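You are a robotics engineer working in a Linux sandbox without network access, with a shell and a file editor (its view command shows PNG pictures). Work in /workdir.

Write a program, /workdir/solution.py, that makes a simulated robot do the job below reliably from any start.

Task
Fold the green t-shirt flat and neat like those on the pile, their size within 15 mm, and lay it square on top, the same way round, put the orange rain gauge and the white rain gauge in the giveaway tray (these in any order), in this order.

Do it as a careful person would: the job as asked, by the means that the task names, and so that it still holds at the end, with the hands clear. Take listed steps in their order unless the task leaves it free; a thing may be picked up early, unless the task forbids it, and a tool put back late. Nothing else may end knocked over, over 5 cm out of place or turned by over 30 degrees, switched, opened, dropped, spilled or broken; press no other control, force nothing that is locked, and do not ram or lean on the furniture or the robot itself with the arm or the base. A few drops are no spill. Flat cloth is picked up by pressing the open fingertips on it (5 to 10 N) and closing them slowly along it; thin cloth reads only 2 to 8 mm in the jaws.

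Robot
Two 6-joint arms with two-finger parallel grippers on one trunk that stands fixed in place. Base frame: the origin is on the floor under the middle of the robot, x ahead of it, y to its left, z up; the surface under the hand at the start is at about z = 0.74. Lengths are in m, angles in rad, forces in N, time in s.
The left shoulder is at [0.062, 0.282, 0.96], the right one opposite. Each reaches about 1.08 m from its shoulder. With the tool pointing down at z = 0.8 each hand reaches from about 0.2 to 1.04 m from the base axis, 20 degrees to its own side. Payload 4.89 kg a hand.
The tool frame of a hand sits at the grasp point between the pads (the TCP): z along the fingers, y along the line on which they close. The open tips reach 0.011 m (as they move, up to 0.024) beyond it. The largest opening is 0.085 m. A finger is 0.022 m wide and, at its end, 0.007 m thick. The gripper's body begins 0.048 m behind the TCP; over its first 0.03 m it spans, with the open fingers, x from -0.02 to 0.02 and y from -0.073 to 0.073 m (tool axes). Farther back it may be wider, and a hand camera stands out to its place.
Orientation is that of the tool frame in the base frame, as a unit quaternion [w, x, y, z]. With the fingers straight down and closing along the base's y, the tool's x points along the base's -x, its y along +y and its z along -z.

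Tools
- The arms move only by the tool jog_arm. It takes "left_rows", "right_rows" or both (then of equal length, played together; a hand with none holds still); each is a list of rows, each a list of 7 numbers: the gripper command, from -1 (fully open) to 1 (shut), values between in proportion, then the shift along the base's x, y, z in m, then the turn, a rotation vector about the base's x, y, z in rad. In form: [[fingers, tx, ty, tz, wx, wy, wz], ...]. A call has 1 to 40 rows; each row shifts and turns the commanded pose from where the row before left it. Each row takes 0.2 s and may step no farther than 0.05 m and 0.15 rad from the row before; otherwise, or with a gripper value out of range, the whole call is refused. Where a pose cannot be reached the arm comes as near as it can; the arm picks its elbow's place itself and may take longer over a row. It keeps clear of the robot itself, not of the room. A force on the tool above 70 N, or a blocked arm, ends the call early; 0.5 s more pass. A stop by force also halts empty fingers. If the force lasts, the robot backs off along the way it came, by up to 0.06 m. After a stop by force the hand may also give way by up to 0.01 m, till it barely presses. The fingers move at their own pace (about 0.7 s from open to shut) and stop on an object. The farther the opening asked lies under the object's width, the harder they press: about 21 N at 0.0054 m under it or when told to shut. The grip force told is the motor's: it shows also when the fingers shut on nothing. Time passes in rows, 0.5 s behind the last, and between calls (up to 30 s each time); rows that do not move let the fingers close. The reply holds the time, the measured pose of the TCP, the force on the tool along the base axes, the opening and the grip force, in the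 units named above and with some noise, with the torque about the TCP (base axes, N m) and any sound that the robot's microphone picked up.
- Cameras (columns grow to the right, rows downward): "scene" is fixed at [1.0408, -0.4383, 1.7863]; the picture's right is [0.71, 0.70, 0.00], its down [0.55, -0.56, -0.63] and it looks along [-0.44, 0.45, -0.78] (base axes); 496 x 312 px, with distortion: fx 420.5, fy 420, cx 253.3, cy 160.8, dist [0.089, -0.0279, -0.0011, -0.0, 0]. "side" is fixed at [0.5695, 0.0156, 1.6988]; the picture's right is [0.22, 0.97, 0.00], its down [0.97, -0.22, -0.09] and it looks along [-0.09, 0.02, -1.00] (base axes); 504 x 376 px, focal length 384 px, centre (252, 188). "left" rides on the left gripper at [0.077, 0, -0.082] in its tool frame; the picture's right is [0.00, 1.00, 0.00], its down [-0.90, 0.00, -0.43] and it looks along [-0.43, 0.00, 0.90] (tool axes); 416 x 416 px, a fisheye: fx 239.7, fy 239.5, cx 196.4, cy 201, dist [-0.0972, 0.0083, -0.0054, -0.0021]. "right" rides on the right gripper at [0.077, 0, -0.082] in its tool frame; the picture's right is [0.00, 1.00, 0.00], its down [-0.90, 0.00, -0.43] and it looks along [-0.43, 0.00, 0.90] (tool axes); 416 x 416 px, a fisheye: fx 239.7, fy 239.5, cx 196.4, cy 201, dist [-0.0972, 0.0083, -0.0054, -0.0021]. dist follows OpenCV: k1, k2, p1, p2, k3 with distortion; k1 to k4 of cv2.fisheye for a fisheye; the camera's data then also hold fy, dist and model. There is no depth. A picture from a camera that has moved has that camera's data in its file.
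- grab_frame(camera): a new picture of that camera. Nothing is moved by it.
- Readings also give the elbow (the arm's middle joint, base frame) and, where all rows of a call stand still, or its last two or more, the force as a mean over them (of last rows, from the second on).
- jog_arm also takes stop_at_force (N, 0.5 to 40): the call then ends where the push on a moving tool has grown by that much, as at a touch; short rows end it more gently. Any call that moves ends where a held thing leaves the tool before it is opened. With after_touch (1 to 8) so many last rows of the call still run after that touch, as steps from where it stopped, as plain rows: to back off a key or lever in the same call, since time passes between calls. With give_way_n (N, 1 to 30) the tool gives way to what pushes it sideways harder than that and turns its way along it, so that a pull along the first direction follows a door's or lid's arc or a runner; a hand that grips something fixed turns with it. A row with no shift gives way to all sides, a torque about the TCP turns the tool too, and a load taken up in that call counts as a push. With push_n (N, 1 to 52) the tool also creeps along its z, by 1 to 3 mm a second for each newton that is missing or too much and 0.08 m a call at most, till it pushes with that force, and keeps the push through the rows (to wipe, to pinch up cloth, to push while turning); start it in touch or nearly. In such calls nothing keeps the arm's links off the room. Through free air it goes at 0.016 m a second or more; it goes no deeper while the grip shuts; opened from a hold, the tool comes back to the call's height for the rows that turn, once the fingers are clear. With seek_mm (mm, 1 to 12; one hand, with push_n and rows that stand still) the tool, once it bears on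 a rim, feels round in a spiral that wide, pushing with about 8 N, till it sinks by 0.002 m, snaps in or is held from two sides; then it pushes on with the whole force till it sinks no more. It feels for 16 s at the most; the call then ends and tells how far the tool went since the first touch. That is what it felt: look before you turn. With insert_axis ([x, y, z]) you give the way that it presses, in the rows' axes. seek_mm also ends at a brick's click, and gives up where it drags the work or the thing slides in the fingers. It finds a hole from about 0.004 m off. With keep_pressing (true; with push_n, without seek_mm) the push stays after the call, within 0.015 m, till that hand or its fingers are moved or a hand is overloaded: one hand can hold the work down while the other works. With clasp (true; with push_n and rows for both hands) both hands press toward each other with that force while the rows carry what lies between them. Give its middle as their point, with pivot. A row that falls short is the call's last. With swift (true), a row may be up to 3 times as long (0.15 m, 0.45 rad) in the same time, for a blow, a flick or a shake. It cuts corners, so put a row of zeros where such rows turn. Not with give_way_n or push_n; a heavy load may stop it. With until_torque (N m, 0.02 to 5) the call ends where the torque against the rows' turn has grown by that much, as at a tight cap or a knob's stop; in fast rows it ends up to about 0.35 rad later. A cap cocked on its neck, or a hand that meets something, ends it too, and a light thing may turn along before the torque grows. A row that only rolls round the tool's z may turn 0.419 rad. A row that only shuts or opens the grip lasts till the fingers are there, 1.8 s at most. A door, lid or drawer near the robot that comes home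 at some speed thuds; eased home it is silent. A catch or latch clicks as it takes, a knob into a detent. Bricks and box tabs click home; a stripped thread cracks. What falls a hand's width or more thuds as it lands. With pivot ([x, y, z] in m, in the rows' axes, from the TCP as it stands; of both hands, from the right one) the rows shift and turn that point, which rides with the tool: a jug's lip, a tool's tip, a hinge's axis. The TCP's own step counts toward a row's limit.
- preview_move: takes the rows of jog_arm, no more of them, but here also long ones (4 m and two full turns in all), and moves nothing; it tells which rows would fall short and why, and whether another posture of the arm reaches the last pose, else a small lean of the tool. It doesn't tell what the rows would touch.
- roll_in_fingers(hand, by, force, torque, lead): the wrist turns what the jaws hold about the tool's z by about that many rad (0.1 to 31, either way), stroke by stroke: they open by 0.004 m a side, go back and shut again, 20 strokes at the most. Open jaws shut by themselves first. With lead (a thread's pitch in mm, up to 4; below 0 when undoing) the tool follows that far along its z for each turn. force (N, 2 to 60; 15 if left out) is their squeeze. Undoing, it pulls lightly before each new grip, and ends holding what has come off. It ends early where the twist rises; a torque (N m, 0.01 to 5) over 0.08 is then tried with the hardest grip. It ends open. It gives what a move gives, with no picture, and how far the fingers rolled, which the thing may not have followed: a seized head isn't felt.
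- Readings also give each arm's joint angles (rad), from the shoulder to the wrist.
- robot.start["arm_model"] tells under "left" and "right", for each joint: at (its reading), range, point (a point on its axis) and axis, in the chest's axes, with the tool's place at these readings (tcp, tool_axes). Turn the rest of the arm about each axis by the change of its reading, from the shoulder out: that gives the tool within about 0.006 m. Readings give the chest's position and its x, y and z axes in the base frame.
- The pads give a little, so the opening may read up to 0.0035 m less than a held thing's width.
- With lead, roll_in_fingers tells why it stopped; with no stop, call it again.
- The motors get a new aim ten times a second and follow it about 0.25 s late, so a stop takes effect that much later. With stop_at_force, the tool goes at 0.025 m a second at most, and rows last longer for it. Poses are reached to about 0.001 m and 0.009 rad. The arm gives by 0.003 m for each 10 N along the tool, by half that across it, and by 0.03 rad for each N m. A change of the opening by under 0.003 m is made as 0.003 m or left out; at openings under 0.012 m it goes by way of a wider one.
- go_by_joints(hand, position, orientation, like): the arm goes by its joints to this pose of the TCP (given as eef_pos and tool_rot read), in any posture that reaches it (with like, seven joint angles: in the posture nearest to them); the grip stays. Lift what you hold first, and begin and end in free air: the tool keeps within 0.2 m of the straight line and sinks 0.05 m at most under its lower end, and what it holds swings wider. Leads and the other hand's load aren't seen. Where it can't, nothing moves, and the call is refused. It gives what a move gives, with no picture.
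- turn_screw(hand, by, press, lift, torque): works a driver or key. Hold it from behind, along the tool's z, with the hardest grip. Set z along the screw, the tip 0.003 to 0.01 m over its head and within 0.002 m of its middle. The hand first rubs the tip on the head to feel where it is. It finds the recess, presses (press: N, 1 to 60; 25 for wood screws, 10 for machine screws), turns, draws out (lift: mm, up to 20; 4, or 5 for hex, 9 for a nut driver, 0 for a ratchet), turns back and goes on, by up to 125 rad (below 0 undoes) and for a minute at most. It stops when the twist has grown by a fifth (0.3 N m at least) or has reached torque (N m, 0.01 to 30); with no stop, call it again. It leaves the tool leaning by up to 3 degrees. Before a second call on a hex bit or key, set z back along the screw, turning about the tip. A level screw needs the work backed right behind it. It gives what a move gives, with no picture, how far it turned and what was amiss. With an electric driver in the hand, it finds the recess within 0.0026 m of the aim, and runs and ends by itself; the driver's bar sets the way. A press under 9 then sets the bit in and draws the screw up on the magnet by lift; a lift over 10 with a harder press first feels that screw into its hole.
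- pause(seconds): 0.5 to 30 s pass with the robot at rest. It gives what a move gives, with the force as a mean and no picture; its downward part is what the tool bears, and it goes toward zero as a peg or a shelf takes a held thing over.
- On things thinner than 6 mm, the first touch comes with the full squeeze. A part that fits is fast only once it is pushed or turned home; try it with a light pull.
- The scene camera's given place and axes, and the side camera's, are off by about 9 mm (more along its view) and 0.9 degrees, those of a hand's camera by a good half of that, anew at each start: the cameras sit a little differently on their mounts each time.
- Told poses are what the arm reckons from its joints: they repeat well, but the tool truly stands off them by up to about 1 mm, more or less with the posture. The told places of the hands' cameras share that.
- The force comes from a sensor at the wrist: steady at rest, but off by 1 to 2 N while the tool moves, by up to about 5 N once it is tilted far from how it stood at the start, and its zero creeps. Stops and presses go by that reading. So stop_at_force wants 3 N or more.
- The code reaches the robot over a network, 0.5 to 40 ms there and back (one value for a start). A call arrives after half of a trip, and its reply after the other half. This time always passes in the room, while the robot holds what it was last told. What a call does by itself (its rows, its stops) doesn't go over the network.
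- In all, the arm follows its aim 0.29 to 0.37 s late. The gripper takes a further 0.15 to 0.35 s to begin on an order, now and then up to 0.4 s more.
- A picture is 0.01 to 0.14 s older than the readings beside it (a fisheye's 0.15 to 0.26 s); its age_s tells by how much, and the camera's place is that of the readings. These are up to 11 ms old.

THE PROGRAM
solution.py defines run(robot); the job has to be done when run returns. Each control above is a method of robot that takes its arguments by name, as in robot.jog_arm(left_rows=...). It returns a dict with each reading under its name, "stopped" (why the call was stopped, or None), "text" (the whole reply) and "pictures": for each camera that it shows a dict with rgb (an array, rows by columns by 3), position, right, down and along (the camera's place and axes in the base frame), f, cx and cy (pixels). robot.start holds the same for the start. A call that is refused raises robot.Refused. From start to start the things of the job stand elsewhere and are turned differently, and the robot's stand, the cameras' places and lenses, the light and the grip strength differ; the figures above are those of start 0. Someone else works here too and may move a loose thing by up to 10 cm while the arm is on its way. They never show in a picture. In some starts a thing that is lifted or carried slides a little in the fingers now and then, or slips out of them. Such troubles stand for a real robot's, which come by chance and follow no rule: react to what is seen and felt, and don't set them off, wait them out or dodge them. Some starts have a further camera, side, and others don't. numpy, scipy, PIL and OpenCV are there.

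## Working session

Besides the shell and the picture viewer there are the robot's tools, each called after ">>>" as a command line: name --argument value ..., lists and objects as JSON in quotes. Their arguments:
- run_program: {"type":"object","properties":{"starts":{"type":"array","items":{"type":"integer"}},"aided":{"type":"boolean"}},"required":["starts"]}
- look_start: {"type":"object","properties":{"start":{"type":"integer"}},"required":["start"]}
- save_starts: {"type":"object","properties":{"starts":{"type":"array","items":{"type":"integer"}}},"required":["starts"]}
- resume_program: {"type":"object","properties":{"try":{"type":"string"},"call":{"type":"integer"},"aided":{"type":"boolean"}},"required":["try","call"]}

Start 0 reads:
clock: 0.0
left_eef_pos: [0.63, 0.2954, 1.0535]
left_tool_rot: [0.0, 0.0, 1.0, 0.0]
left_wrist_force: [0.0, 0.0, 0.0]
left_torque: [0.0, 0.0, 0.0]
left_grip_width: 0.0853
left_grip_force: 0.0
left_joint angles: [-0.017, 0.199, 0.0, 1.578, 1.777, 1.571, -0.017]
left_elbow: [0.144, 0.4142, 1.3769]
right_eef_pos: [0.5774, -0.1915, 1.0066]
right_tool_rot: [0.0, 0.0, 1.0, 0.0]
right_wrist_force: [0.0, 0.0, 0.0]
right_torque: [0.0, 0.0, 0.0]
right_grip_width: 0.0853
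right_grip_force: 0.1
right_joint angles: [0.176, 0.188, 0.0, 1.717, 1.906, 1.571, 0.176]
right_elbow: [0.137, -0.3991, 1.3782]
chest position: [0.0001, -0.0, 0.96]
chest axes: [[1.0, -0.0002, 0.0], [0.0002, 1.0, 0.0], [0.0, 0.0, 1.0]]
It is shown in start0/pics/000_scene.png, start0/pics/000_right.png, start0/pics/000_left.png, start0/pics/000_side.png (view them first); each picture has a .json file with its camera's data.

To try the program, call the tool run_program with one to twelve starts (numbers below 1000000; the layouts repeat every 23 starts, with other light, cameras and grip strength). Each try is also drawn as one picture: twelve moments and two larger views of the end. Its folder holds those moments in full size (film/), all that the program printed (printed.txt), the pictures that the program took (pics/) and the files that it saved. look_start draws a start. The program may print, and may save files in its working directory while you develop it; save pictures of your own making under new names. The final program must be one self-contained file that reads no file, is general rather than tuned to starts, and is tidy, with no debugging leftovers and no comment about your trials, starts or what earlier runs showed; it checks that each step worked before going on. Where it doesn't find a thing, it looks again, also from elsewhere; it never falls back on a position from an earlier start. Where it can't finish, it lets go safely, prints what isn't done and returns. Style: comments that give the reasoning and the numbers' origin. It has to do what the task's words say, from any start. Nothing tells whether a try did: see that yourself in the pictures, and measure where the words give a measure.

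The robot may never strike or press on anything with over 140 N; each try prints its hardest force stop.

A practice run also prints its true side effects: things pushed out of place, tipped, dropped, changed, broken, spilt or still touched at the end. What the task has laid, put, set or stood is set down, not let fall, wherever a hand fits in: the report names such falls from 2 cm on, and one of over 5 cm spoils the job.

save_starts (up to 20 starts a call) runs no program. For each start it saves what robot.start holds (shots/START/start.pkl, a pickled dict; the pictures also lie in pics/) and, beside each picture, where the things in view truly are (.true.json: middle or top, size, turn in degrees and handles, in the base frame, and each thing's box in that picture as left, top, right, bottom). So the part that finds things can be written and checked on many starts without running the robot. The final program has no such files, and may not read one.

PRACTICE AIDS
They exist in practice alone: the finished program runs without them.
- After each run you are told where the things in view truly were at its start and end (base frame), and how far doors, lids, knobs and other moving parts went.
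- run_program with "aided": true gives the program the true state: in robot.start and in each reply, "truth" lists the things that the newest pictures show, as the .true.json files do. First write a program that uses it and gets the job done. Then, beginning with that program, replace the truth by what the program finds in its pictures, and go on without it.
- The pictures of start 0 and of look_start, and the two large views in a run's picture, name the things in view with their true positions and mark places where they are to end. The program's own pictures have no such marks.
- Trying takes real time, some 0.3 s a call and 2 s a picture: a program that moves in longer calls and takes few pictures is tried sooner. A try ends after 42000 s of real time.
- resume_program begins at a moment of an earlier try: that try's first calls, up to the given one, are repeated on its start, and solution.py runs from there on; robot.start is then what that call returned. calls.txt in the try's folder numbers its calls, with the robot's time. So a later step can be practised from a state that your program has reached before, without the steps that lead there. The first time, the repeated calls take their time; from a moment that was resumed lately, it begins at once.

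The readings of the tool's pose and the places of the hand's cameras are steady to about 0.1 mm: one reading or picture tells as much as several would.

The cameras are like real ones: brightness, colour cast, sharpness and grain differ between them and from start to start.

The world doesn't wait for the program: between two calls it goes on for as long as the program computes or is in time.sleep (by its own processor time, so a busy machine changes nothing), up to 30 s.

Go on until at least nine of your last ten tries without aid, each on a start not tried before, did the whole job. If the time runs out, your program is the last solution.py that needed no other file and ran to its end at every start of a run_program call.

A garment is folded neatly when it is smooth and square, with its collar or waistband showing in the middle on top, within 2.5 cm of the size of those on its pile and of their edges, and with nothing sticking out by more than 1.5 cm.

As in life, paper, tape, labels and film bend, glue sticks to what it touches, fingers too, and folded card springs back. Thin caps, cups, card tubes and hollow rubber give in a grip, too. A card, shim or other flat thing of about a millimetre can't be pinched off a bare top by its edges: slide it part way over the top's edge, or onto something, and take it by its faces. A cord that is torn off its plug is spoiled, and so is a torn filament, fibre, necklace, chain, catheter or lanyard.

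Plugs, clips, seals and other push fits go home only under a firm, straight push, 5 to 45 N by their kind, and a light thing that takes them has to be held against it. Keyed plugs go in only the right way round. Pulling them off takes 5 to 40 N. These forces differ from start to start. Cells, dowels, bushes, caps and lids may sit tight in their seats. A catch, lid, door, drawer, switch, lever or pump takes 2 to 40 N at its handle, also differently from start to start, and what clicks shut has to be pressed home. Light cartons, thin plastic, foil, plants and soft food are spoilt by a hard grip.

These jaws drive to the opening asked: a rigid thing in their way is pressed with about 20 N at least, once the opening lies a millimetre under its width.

```bash
cd /workdir; ls -laR . | head -50; cat start0/pics/*.json; nproc; free -g; python3 -c "import cv2, scipy, numpy; print(cv2.__version__, scipy.__version__, numpy.__version__)"; pip list 2>/dev/null
```

```text
.:
total 16
drwxr-xr-x  4 agent agent 4096 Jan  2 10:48 .
drwxr-xr-x 22 root  root  4096 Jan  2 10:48 ..
drwxr-xr-x  2 agent agent 4096 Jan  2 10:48 pics
drwxr-xr-x  3 agent agent 4096 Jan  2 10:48 start0

./pics:
total 8
drwxr-xr-x 2 agent agent 4096 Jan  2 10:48 .
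drwxr-xr-x 4 agent agent 4096 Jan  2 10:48 ..

./start0:
total 12
drwxr-xr-x 3 agent agent 4096 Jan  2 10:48 .
drwxr-xr-x 4 agent agent 4096 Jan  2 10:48 ..
drwxr-xr-x 2 agent agent 4096 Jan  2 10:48 pics

./start0/pics:
total 940
drwxr-xr-x 2 agent agent   4096 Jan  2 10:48 .
drwxr-xr-x 3 agent agent   4096 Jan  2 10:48 ..
-rw-r--r-- 1 agent agent    271 Jan  1  1970 000_left.json
-rw-r--r-- 1 agent agent 219007 Jan  1  1970 000_left.png
-rw-r--r-- 1 agent agent    269 Jan  1  1970 000_right.json
-rw-r--r-- 1 agent agent 263934 Jan  1  1970 000_right.png
-rw-r--r-- 1 agent agent    274 Jan  1  1970 000_scene.json
-rw-r--r-- 1 agent agent 207518 Jan  1  1970 000_scene.png
-rw-r--r-- 1 agent agent    195 Jan  1  1970 000_side.json
-rw-r--r-- 1 agent agent 241409 Jan  1  1970 000_side.png
{"position": [0.5516, 0.2963, 1.1358], "right": [0.0, 1.0, -0.0012], "down": [0.9027, 0.0005, 0.4302], "along": [0.4302, -0.0011, -0.9027], "f": 239.7, "cx": 196.4, "cy": 201.0, "fy": 239.5, "dist": [-0.0972, 0.0083, -0.0054, -0.0021], "model": "fisheye", "age_s": 0.227}{"position": [0.501, -0.1926, 1.0881], "right": [-0.001, 1.0, -0.0006], "down": [0.9025, 0.0012, 0.4307], "along": [0.4307, 0.0, -0.9025], "f": 239.7, "cx": 196.4, "cy": 201.0, "fy": 239.5, "dist": [-0.0972, 0.0083, -0.0054, -0.0021], "model": "fisheye", "age_s": 0.22}{"position": [1.0408, -0.4383, 1.7863], "right": [0.7134, 0.7008, 0.0], "down": [0.5464, -0.5562, -0.6261], "along": [-0.4388, 0.4467, -0.7797], "f": 420.5, "cx": 253.3, "cy": 160.8, "fy": 420.0, "dist": [0.089, -0.0279, -0.0011, -0.0, 0], "model": "radial", "age_s": 0.094}{"position": [0.5695, 0.0156, 1.6988], "right": [0.2229, 0.9748, 0.0], "down": [0.9705, -0.2219, -0.094], "along": [-0.0917, 0.021, -0.9956], "f": 383.5, "cx": 252.0, "cy": 188.0, "age_s":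 0.076}2
               total        used        free      shared  buff/cache   available
Mem:               3           0           3           0           0           3
Swap:              0           0           0
4.12.0 1.16.1 2.3.5
```

View /workdir/start0/pics/000_scene.png

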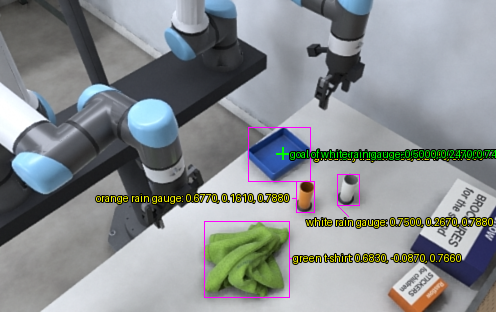

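View /workdir/start0/pics/000_side.png

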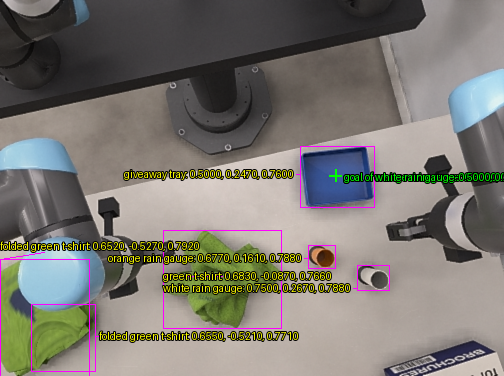

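View /workdir/start0/pics/000_left.png

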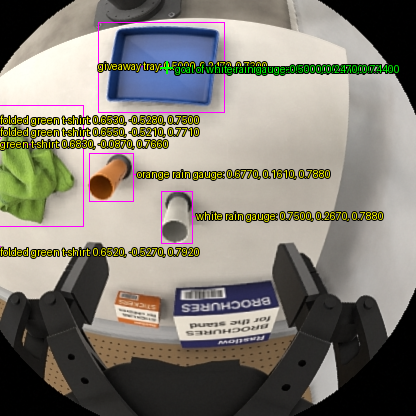

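View /workdir/start0/pics/000_right.png

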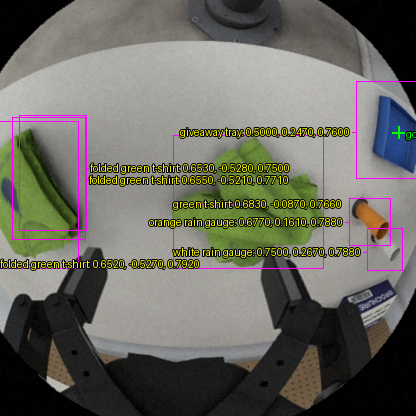

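>>> save_starts --starts '[0,1,2,3,4,5,6,7,8,9,10,11,12,13,14,15,16,17,18,19]'

```text
shots/0: start.pkl, pics/000_scene.true.json, pics/000_right.true.json, pics/000_left.true.json, pics/000_side.true.json
shots/1: start.pkl, pics/000_scene.true.json, pics/000_right.true.json, pics/000_left.true.json, pics/000_side.true.json
shots/2: start.pkl, pics/000_scene.true.json, pics/000_right.true.json, pics/000_left.true.json, pics/000_side.true.json
shots/3: start.pkl, pics/000_scene.true.json, pics/000_right.true.json, pics/000_left.true.json, pics/000_side.true.json
shots/4: start.pkl, pics/000_scene.true.json, pics/000_right.true.json, pics/000_left.true.json, pics/000_side.true.json
shots/5: start.pkl, pics/000_scene.true.json, pics/000_right.true.json, pics/000_left.true.json, pics/000_side.true.json
shots/6: start.pkl, pics/000_scene.true.json, pics/000_right.true.json, pics/000_left.true.json, pics/000_side.true.json
shots/7: start.pkl, pics/000_scene.true.json, pics/000_right.true.json, pics/000_left.true.json, pics/000_side.true.json
shots/8: start.pkl, pics/000_scene.true.json, pics/000_right.true.json, pics/000_left.true.json, pics/000_side.true.json
shots/9: start.pkl, pics/000_scene.true.json, pics/000_right.true.json, pics/000_left.true.json, pics/000_side.true.json
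shots/10: start.pkl, pics/000_scene.true.json, pics/000_right.true.json, pics/000_left.true.json, pics/000_side.true.json
shots/11: start.pkl, pics/000_scene.true.json, pics/000_right.true.json, pics/000_left.true.json, pics/000_side.true.json
shots/12: start.pkl, pics/000_scene.true.json, pics/000_right.true.json, pics/000_left.true.json, pics/000_side.true.json
shots/13: start.pkl, pics/000_scene.true.json, pics/000_right.true.json, pics/000_left.true.json, pics/000_side.true.json
shots/14: start.pkl, pics/000_scene.true.json, pics/000_right.true.json, pics/000_left.true.json, pics/000_side.true.json
shots/15: start.pkl, pics/000_scene.true.json, pics/000_right.true.json, pics/000_left.true.json, pics/000_side.true.json
shots/16: start.pkl, pics/000_scene.true.json, pics/000_right.true.json, pics/000_left.true.json, pics/000_side.true.json
shots/17: start.pkl, pics/000_scene.true.json, pics/000_right.true.json, pics/000_left.true.json, pics/000_side.true.json
shots/18: start.pkl, pics/000_scene.true.json, pics/000_right.true.json, pics/000_left.true.json, pics/000_side.true.json
shots/19: start.pkl, pics/000_scene.true.json, pics/000_right.true.json, pics/000_left.true.json, pics/000_side.true.json
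```

>>> look_start --start 1

```text
clock: 0.0
left_eef_pos: [0.5352, 0.1658, 1.0334]
left_tool_rot: [0.0, 0.001, 1.0, 0.0]
left_wrist_force: [0.0, 0.0, 0.0]
left_torque: [0.0, 0.0, 0.0]
left_grip_width: 0.0851
left_grip_force: 0.0
left_joint angles: [0.239, 0.105, 0.0, 1.742, 1.848, 1.571, 0.239]
left_elbow: [0.102, 0.4031, 1.3831]
right_eef_pos: [0.5677, -0.2422, 1.029]
right_tool_rot: [-0.002, -0.001, 1.0, 0.002]
right_wrist_force: [0.0, 0.0, 0.0]
right_torque: [0.0, 0.0, 0.0]
right_grip_width: 0.0851
right_grip_force: 0.0
right_joint angles: [0.084, 0.108, 0.0, 1.751, 1.855, 1.567, 0.082]
right_elbow: [0.105, -0.409, 1.3829]
chest position: [-0.0, 0.0002, 0.9599]
chest axes: [[1.0, -0.0002, 0.0], [0.0002, 1.0, 0.0], [0.0, 0.0, 1.0]]
pictures: runs/002_start1/pics/000_scene.png, runs/002_start1/pics/000_right.png, runs/002_start1/pics/000_left.png, runs/002_start1/pics/000_side.png
```

>>> save_starts --starts '[20,21,22,23,24,25,26,27,28,29,30,31,32,33,34,35,36,37,38,39]'

```text
shots/20: start.pkl, pics/000_scene.true.json, pics/000_right.true.json, pics/000_left.true.json, pics/000_side.true.json
shots/21: start.pkl, pics/000_scene.true.json, pics/000_right.true.json, pics/000_left.true.json, pics/000_side.true.json
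shots/22: start.pkl, pics/000_scene.true.json, pics/000_right.true.json, pics/000_left.true.json, pics/000_side.true.json
shots/23: start.pkl, pics/000_scene.true.json, pics/000_right.true.json, pics/000_left.true.json, pics/000_side.true.json
shots/24: start.pkl, pics/000_scene.true.json, pics/000_right.true.json, pics/000_left.true.json, pics/000_side.true.json
shots/25: start.pkl, pics/000_scene.true.json, pics/000_right.true.json, pics/000_left.true.json, pics/000_side.true.json
shots/26: start.pkl, pics/000_scene.true.json, pics/000_right.true.json, pics/000_left.true.json, pics/000_side.true.json
shots/27: start.pkl, pics/000_scene.true.json, pics/000_right.true.json, pics/000_left.true.json, pics/000_side.true.json
shots/28: start.pkl, pics/000_scene.true.json, pics/000_right.true.json, pics/000_left.true.json, pics/000_side.true.json
shots/29: start.pkl, pics/000_scene.true.json, pics/000_right.true.json, pics/000_left.true.json, pics/000_side.true.json
shots/30: start.pkl, pics/000_scene.true.json, pics/000_right.true.json, pics/000_left.true.json, pics/000_side.true.json
shots/31: start.pkl, pics/000_scene.true.json, pics/000_right.true.json, pics/000_left.true.json, pics/000_side.true.json
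shots/32: start.pkl, pics/000_scene.true.json, pics/000_right.true.json, pics/000_left.true.json, pics/000_side.true.json
shots/33: start.pkl, pics/000_scene.true.json, pics/000_right.true.json, pics/000_left.true.json, pics/000_side.true.json
shots/34: start.pkl, pics/000_scene.true.json, pics/000_right.true.json, pics/000_left.true.json, pics/000_side.true.json
shots/35: start.pkl, pics/000_scene.true.json, pics/000_right.true.json, pics/000_left.true.json, pics/000_side.true.json
shots/36: start.pkl, pics/000_scene.true.json, pics/000_right.true.json, pics/000_left.true.json, pics/000_side.true.json
shots/37: start.pkl, pics/000_scene.true.json, pics/000_right.true.json, pics/000_left.true.json, pics/000_side.true.json
shots/38: start.pkl, pics/000_scene.true.json, pics/000_right.true.json, pics/000_left.true.json, pics/000_side.true.json
shots/39: start.pkl, pics/000_scene.true.json, pics/000_right.true.json, pics/000_left.true.json, pics/000_side.true.json
```

View /workdir/tmp/s0.png

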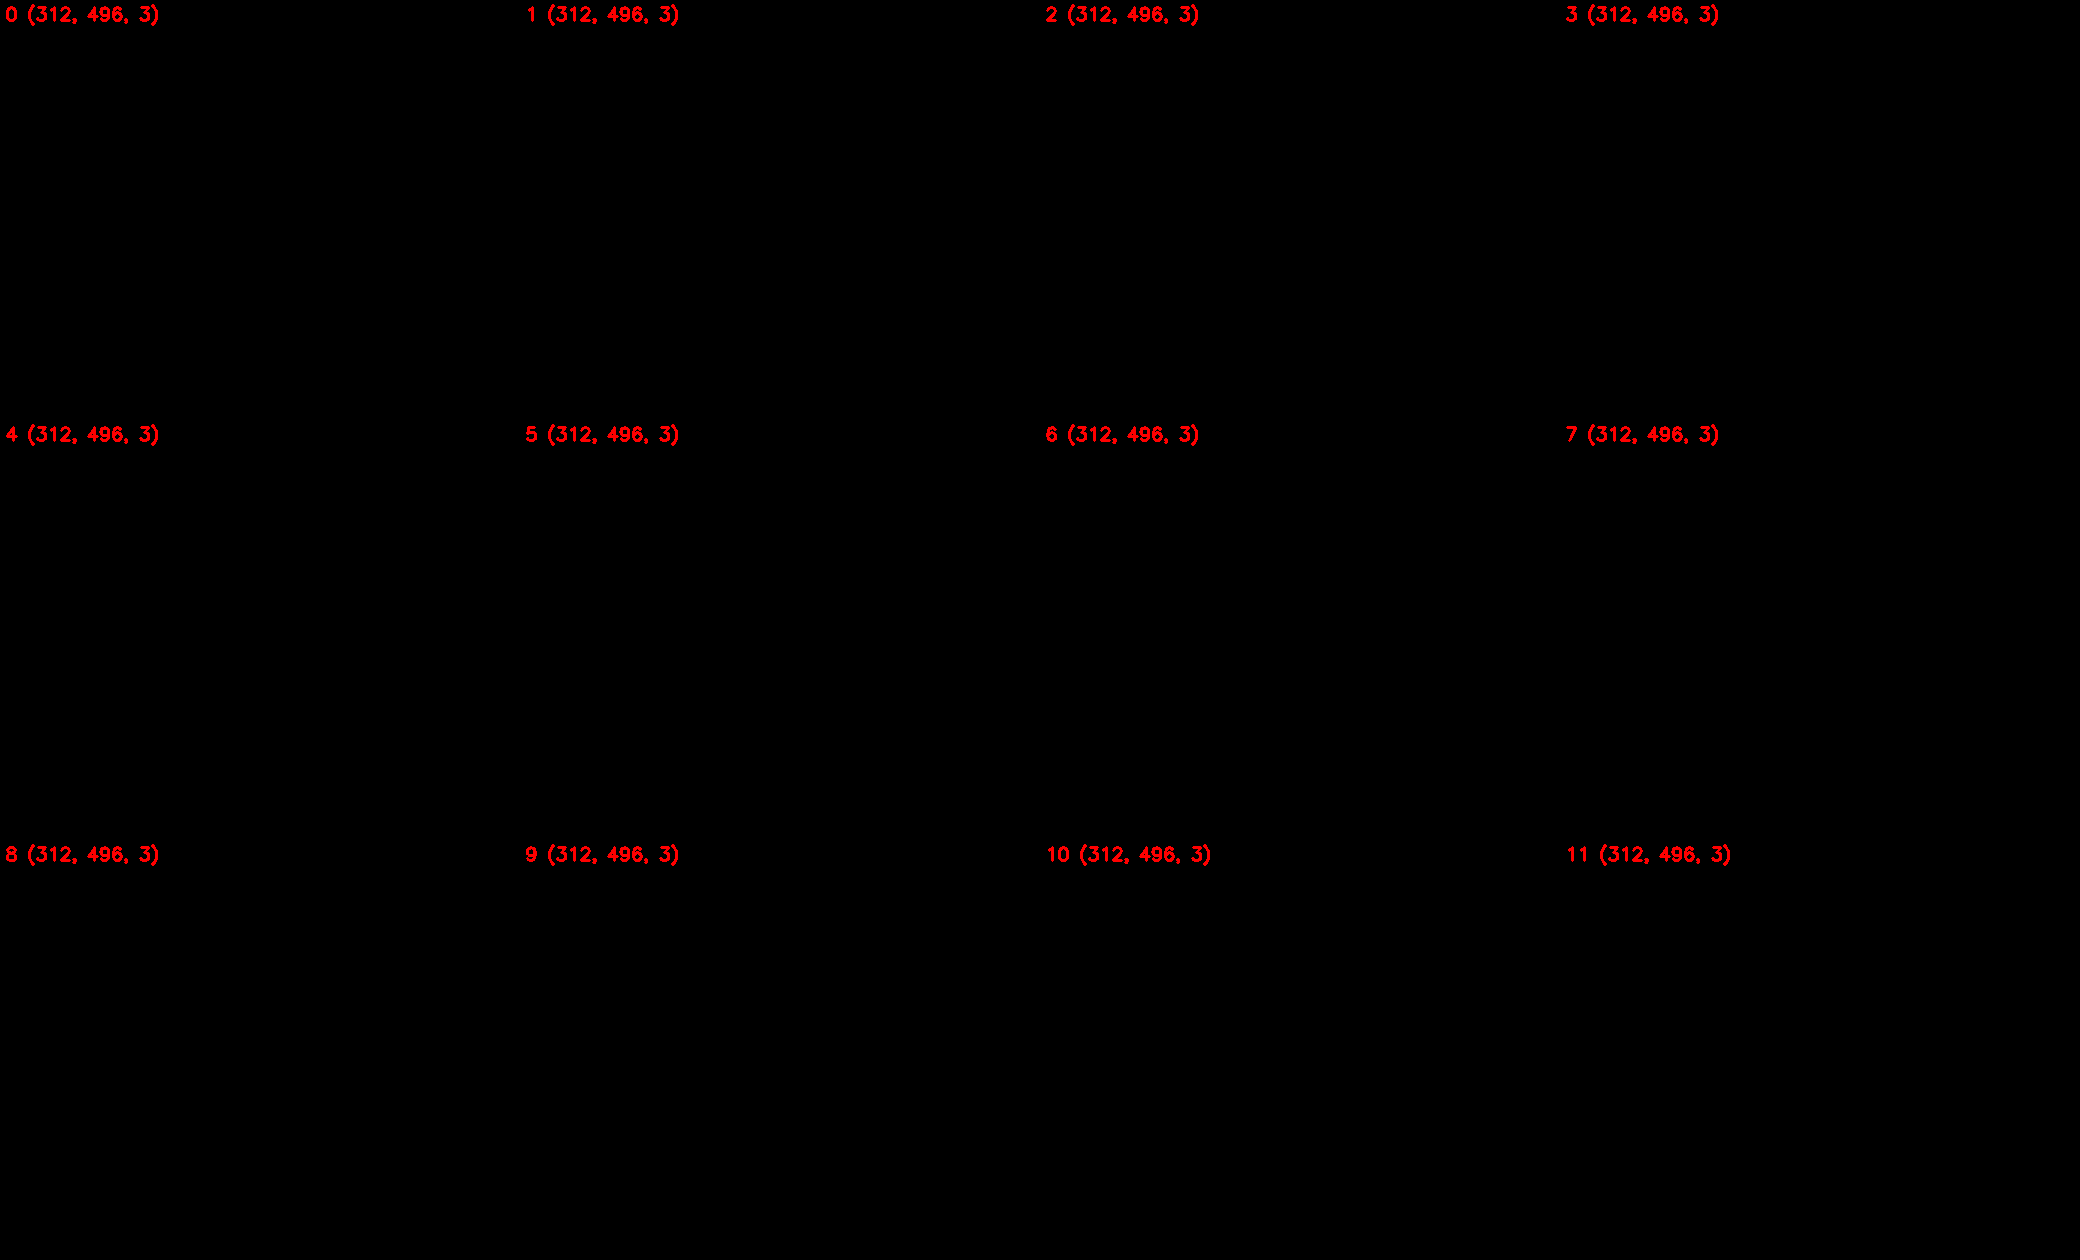

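View /workdir/tmp/s1.png

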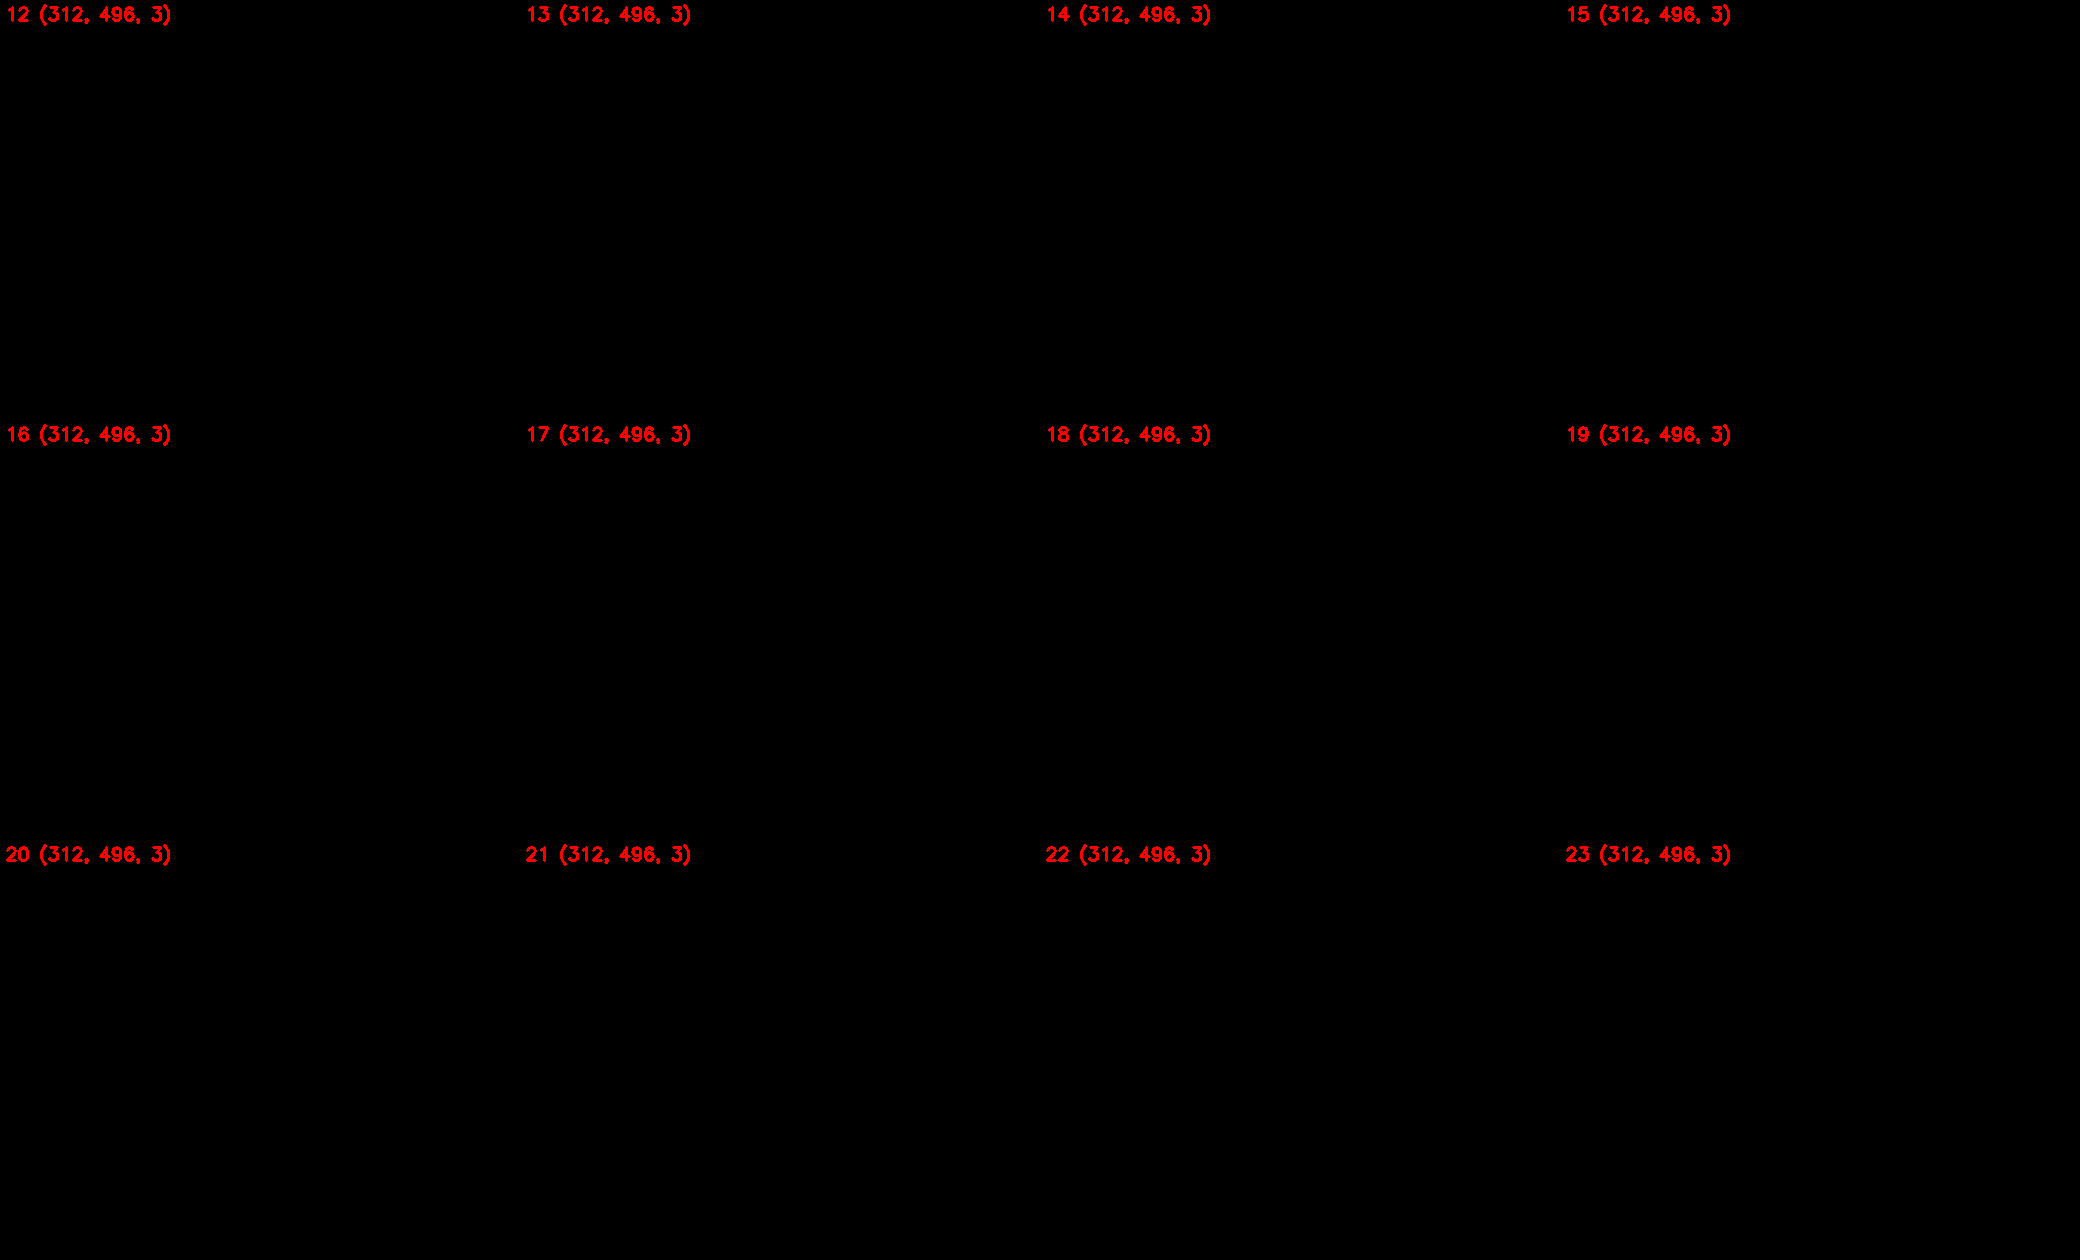

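View /workdir/tmp/s2.png

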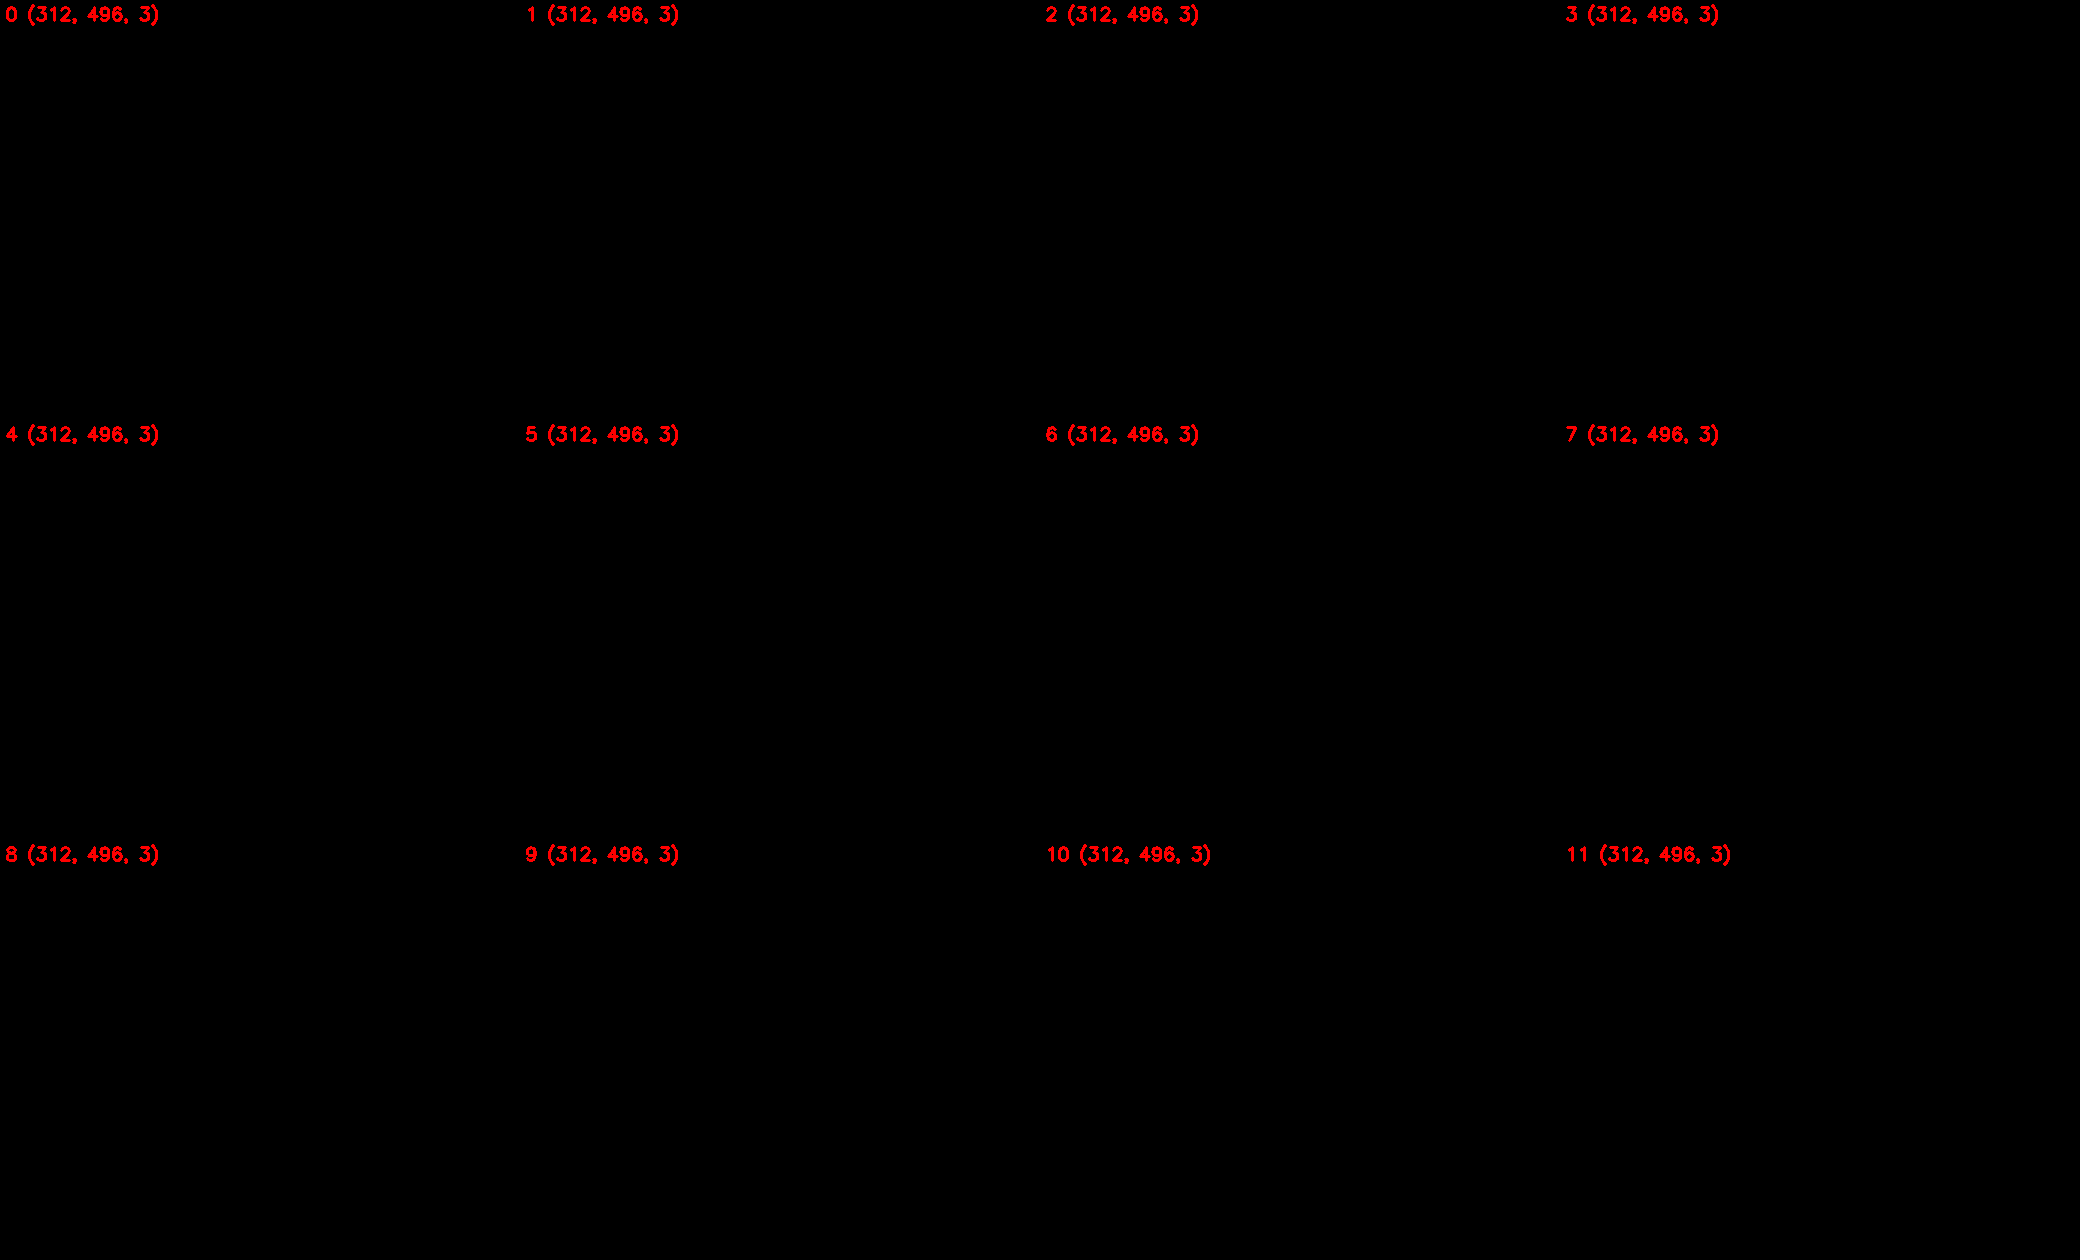

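```bash
cd /workdir; cat > tmp/sheet.py <<'E'
import pickle,cv2,numpy as np,json,glob
def sheet(cam,starts,name,cols=6,W=330,H=250):
    ims=[]
    for s in starts:
        d=pickle.load(open(f'shots/{s}/start.pkl','rb'))['pictures']
        if cam not in d: continue
        im=d[cam]['rgb'][:,:,::-1].copy()
        k=min(W/im.shape[1],H/im.shape[0]); sh=im.shape; im=cv2.resize(im,None,fx=k,fy=k,interpolation=cv2.INTER_AREA)
        c=np.zeros((H,W,3),np.uint8); h,w=im.shape[:2]; c[:h,:w]=im[:H,:W]
        cv2.putText(c,f'{s}',(5,20),0,0.6,(0,0,255),2); ims.append(c)
    while len(ims)%cols: ims.append(ims[0]*0)
    cv2.imwrite(name,np.vstack([np.hstack(ims[i:i+cols]) for i in range(0,len(ims),cols)]))
sheet('scene',range(24),'tmp/s0.png');sheet('side',range(40),'tmp/s2.png')
for s in range(0,40):
    d=pickle.load(open(f'shots/{s}/start.pkl','rb'))
    print(s,{k:(v['rgb'].shape[:2],round(v['f']),v.get('model','')[:3]) for k,v in d['pictures'].items()},d['pictures']['scene']['position'].round(2))
E
python3 tmp/sheet.py
```

```text
0 {'scene': ((312, 496), 420, 'rad'), 'right': ((416, 416), 240, 'fis'), 'left': ((416, 416), 240, 'fis'), 'side': ((376, 504), 384, '')} [ 1.04 -0.44  1.79]
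1 {'scene': ((312, 496), 311, 'rad'), 'right': ((416, 416), 240, 'fis'), 'left': ((416, 416), 240, 'fis'), 'side': ((376, 504), 337, '')} [0.95 0.34 1.47]
2 {'scene': ((312, 496), 302, 'rad'), 'right': ((416, 416), 240, 'fis'), 'left': ((416, 416), 240, 'fis'), 'side': ((376, 504), 516, '')} [ 0.91 -0.53  1.58]
3 {'scene': ((312, 496), 396, 'rad'), 'right': ((416, 416), 240, 'fis'), 'left': ((416, 416), 240, 'fis'), 'side': ((376, 504), 516, '')} [0.81 0.52 1.42]
4 {'scene': ((312, 496), 324, 'rad'), 'right': ((416, 416), 240, 'fis'), 'left': ((416, 416), 240, 'fis'), 'side': ((376, 504), 455, '')} [1.01 0.16 1.54]
5 {'scene': ((312, 496), 268, 'rad'), 'right': ((416, 416), 240, 'fis'), 'left': ((416, 416), 240, 'fis'), 'side': ((376, 504), 341, '')} [ 1.18 -0.32  1.62]
6 {'scene': ((312, 496), 414, 'rad'), 'right': ((416, 416), 240, 'fis'), 'left': ((416, 416), 240, 'fis'), 'side': ((376, 504), 453, '')} [ 0.27 -0.63  1.3 ]
7 {'scene': ((312, 496), 292, 'rad'), 'right': ((416, 416), 240, 'fis'), 'left': ((416, 416), 240, 'fis'), 'side': ((376, 504), 469, '')} [0.93 0.21 1.59]
8 {'scene': ((312, 496), 394, 'rad'), 'right': ((416, 416), 240, 'fis'), 'left': ((416, 416), 240, 'fis'), 'side': ((376, 504), 469, '')} [ 0.74 -0.42  1.55]
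9 {'scene': ((312, 496), 360, 'rad'), 'right': ((416, 416), 240, 'fis'), 'left': ((416, 416), 240, 'fis'), 'side': ((376, 504), 464, '')} [ 0.8  -0.59  1.3 ]
10 {'scene': ((312, 496), 420, 'rad'), 'right': ((416, 416), 240, 'fis'), 'left': ((416, 416), 240, 'fis'), 'side': ((376, 504), 375, '')} [ 0.84 -0.16  1.45]
11 {'scene': ((312, 496), 330, 'rad'), 'right': ((416, 416), 240, 'fis'), 'left': ((416, 416), 240, 'fis'), 'side': ((376, 504), 354, '')} [ 0.85 -0.39  1.51]
12 {'scene': ((312, 496), 302, 'rad'), 'right': ((416, 416), 240, 'fis'), 'left': ((416, 416), 240, 'fis'), 'side': ((376, 504), 392, '')} [ 1.06 -0.38  1.58]
13 {'scene': ((312, 496), 407, 'rad'), 'right': ((416, 416), 240, 'fis'), 'left': ((416, 416), 240, 'fis'), 'side': ((376, 504), 285, '')} [ 0.77 -0.58  1.33]
14 {'scene': ((312, 496), 394, 'rad'), 'right': ((416, 416), 240, 'fis'), 'left': ((416, 416), 240, 'fis'), 'side': ((376, 504), 424, '')} [ 0.81 -0.69  1.37]
15 {'scene': ((312, 496), 317, 'rad'), 'right': ((416, 416), 240, 'fis'), 'left': ((416, 416), 240, 'fis'), 'side': ((376, 504), 516, '')} [ 0.77 -0.3   1.57]
16 {'scene': ((312, 496), 357, 'rad'), 'right': ((416, 416), 240, 'fis'), 'left': ((416, 416), 240, 'fis'), 'side': ((376, 504), 485, '')} [ 0.81 -0.23  1.55]
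17 {'scene': ((312, 496), 357, 'rad'), 'right': ((416, 416), 240, 'fis'), 'left': ((416, 416), 240, 'fis'), 'side': ((376, 504), 412, '')} [ 0.87 -0.31  1.57]
18 {'scene': ((312, 496), 366, 'rad'), 'right': ((416, 416), 240, 'fis'), 'left': ((416, 416), 240, 'fis'), 'side': ((376, 504), 432, '')} [0.06 0.69 1.33]
19 {'scene': ((312, 496), 310, 'rad'), 'right': ((416, 416), 240, 'fis'), 'left': ((416, 416), 240, 'fis'), 'side': ((376, 504), 407, '')} [ 0.63 -0.55  1.7 ]
20 {'scene': ((312, 496), 420, 'rad'), 'right': ((416, 416), 240, 'fis'), 'left': ((416, 416), 240, 'fis'), 'side': ((376, 504), 516, '')} [ 0.77 -0.42  1.44]
21 {'scene': ((312, 496), 380, 'rad'), 'right': ((416, 416), 240, 'fis'), 'left': ((416, 416), 240, 'fis'), 'side': ((376, 504), 516, '')} [ 0.95 -0.26  1.54]
22 {'scene': ((312, 496), 368, 'rad'), 'right': ((416, 416), 240, 'fis'), 'left': ((416, 416), 240, 'fis'), 'side': ((376, 504), 510, '')} [ 1.19 -0.13  1.7 ]
23 {'scene': ((312, 496), 386, 'rad'), 'right': ((416, 416), 240, 'fis'), 'left': ((416, 416), 240, 'fis'), 'side': ((376, 504), 417, '')} [ 0.99 -0.37  1.35]
24 {'scene': ((312, 496), 297, 'rad'), 'right': ((416, 416), 240, 'fis'), 'left': ((416, 416), 240, 'fis'), 'side': ((376, 504), 414, '')} [0.81 0.39 1.54]
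25 {'scene': ((312, 496), 344, 'rad'), 'right': ((416, 416), 240, 'fis'), 'left': ((416, 416), 240, 'fis'), 'side': ((376, 504), 462, '')} [ 1.13 -0.6   1.5 ]
26 {'scene': ((312, 496), 367, 'rad'), 'right': ((416, 416), 240, 'fis'), 'left': ((416, 416), 240, 'fis'), 'side': ((376, 504), 384, '')} [ 0.86 -0.53  1.42]
27 {'scene': ((312, 496), 353, 'rad'), 'right': ((416, 416), 240, 'fis'), 'left': ((416, 416), 240, 'fis'), 'side': ((376, 504), 406, '')} [1.03 0.45 1.32]
28 {'scene': ((312, 496), 241, 'rad'), 'right': ((416, 416), 240, 'fis'), 'left': ((416, 416), 240, 'fis'), 'side': ((376, 504), 357, '')} [ 0.93 -0.32  1.72]
29 {'scene': ((312, 496), 368, 'rad'), 'right': ((416, 416), 240, 'fis'), 'left': ((416, 416), 240, 'fis'), 'side': ((376, 504), 424, '')} [ 0.89 -0.19  1.53]
30 {'scene': ((312, 496), 414, 'rad'), 'right': ((416, 416), 240, 'fis'), 'left': ((416, 416), 240, 'fis'), 'side': ((376, 504), 364, '')} [ 0.93 -0.43  1.51]
31 {'scene': ((312, 496), 420, 'rad'), 'right': ((416, 416), 240, 'fis'), 'left': ((416, 416), 240, 'fis'), 'side': ((376, 504), 441, '')} [ 0.14 -0.62  1.32]
32 {'scene': ((312, 496), 346, 'rad'), 'right': ((416, 416), 240, 'fis'), 'left': ((416, 416), 240, 'fis'), 'side': ((376, 504), 457, '')} [ 0.96 -0.37  1.41]
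33 {'scene': ((312, 496), 420, 'rad'), 'right': ((416, 416), 240, 'fis'), 'left': ((416, 416), 240, 'fis'), 'side': ((376, 504), 373, '')} [ 0.82 -0.23  1.41]
34 {'scene': ((312, 496), 420, 'rad'), 'right': ((416, 416), 240, 'fis'), 'left': ((416, 416), 240, 'fis'), 'side': ((376, 504), 516, '')} [ 0.91 -0.81  1.55]
35 {'scene': ((312, 496), 352, 'rad'), 'right': ((416, 416), 240, 'fis'), 'left': ((416, 416), 240, 'fis'), 'side': ((376, 504), 354, '')} [ 1.05 -0.4   1.49]
36 {'scene': ((312, 496), 367, 'rad'), 'right': ((416, 416), 240, 'fis'), 'left': ((416, 416), 240, 'fis'), 'side': ((376, 504), 516, '')} [0.9  0.57 1.47]
37 {'scene': ((312, 496), 378, 'rad'), 'right': ((416, 416), 240, 'fis'), 'left': ((416, 416), 240, 'fis'), 'side': ((376, 504), 365, '')} [ 0.5  -0.76  1.34]
38 {'scene': ((312, 496), 394, 'rad'), 'right': ((416, 416), 240, 'fis'), 'left': ((416, 416), 240, 'fis'), 'side': ((376, 504), 463, '')} [ 0.99 -0.04  1.57]
39 {'scene': ((312, 496), 311, 'rad'), 'right': ((416, 416), 240, 'fis'), 'left': ((416, 416), 240, 'fis'), 'side': ((376, 504), 308, '')} [0.89 0.23 1.55]
```

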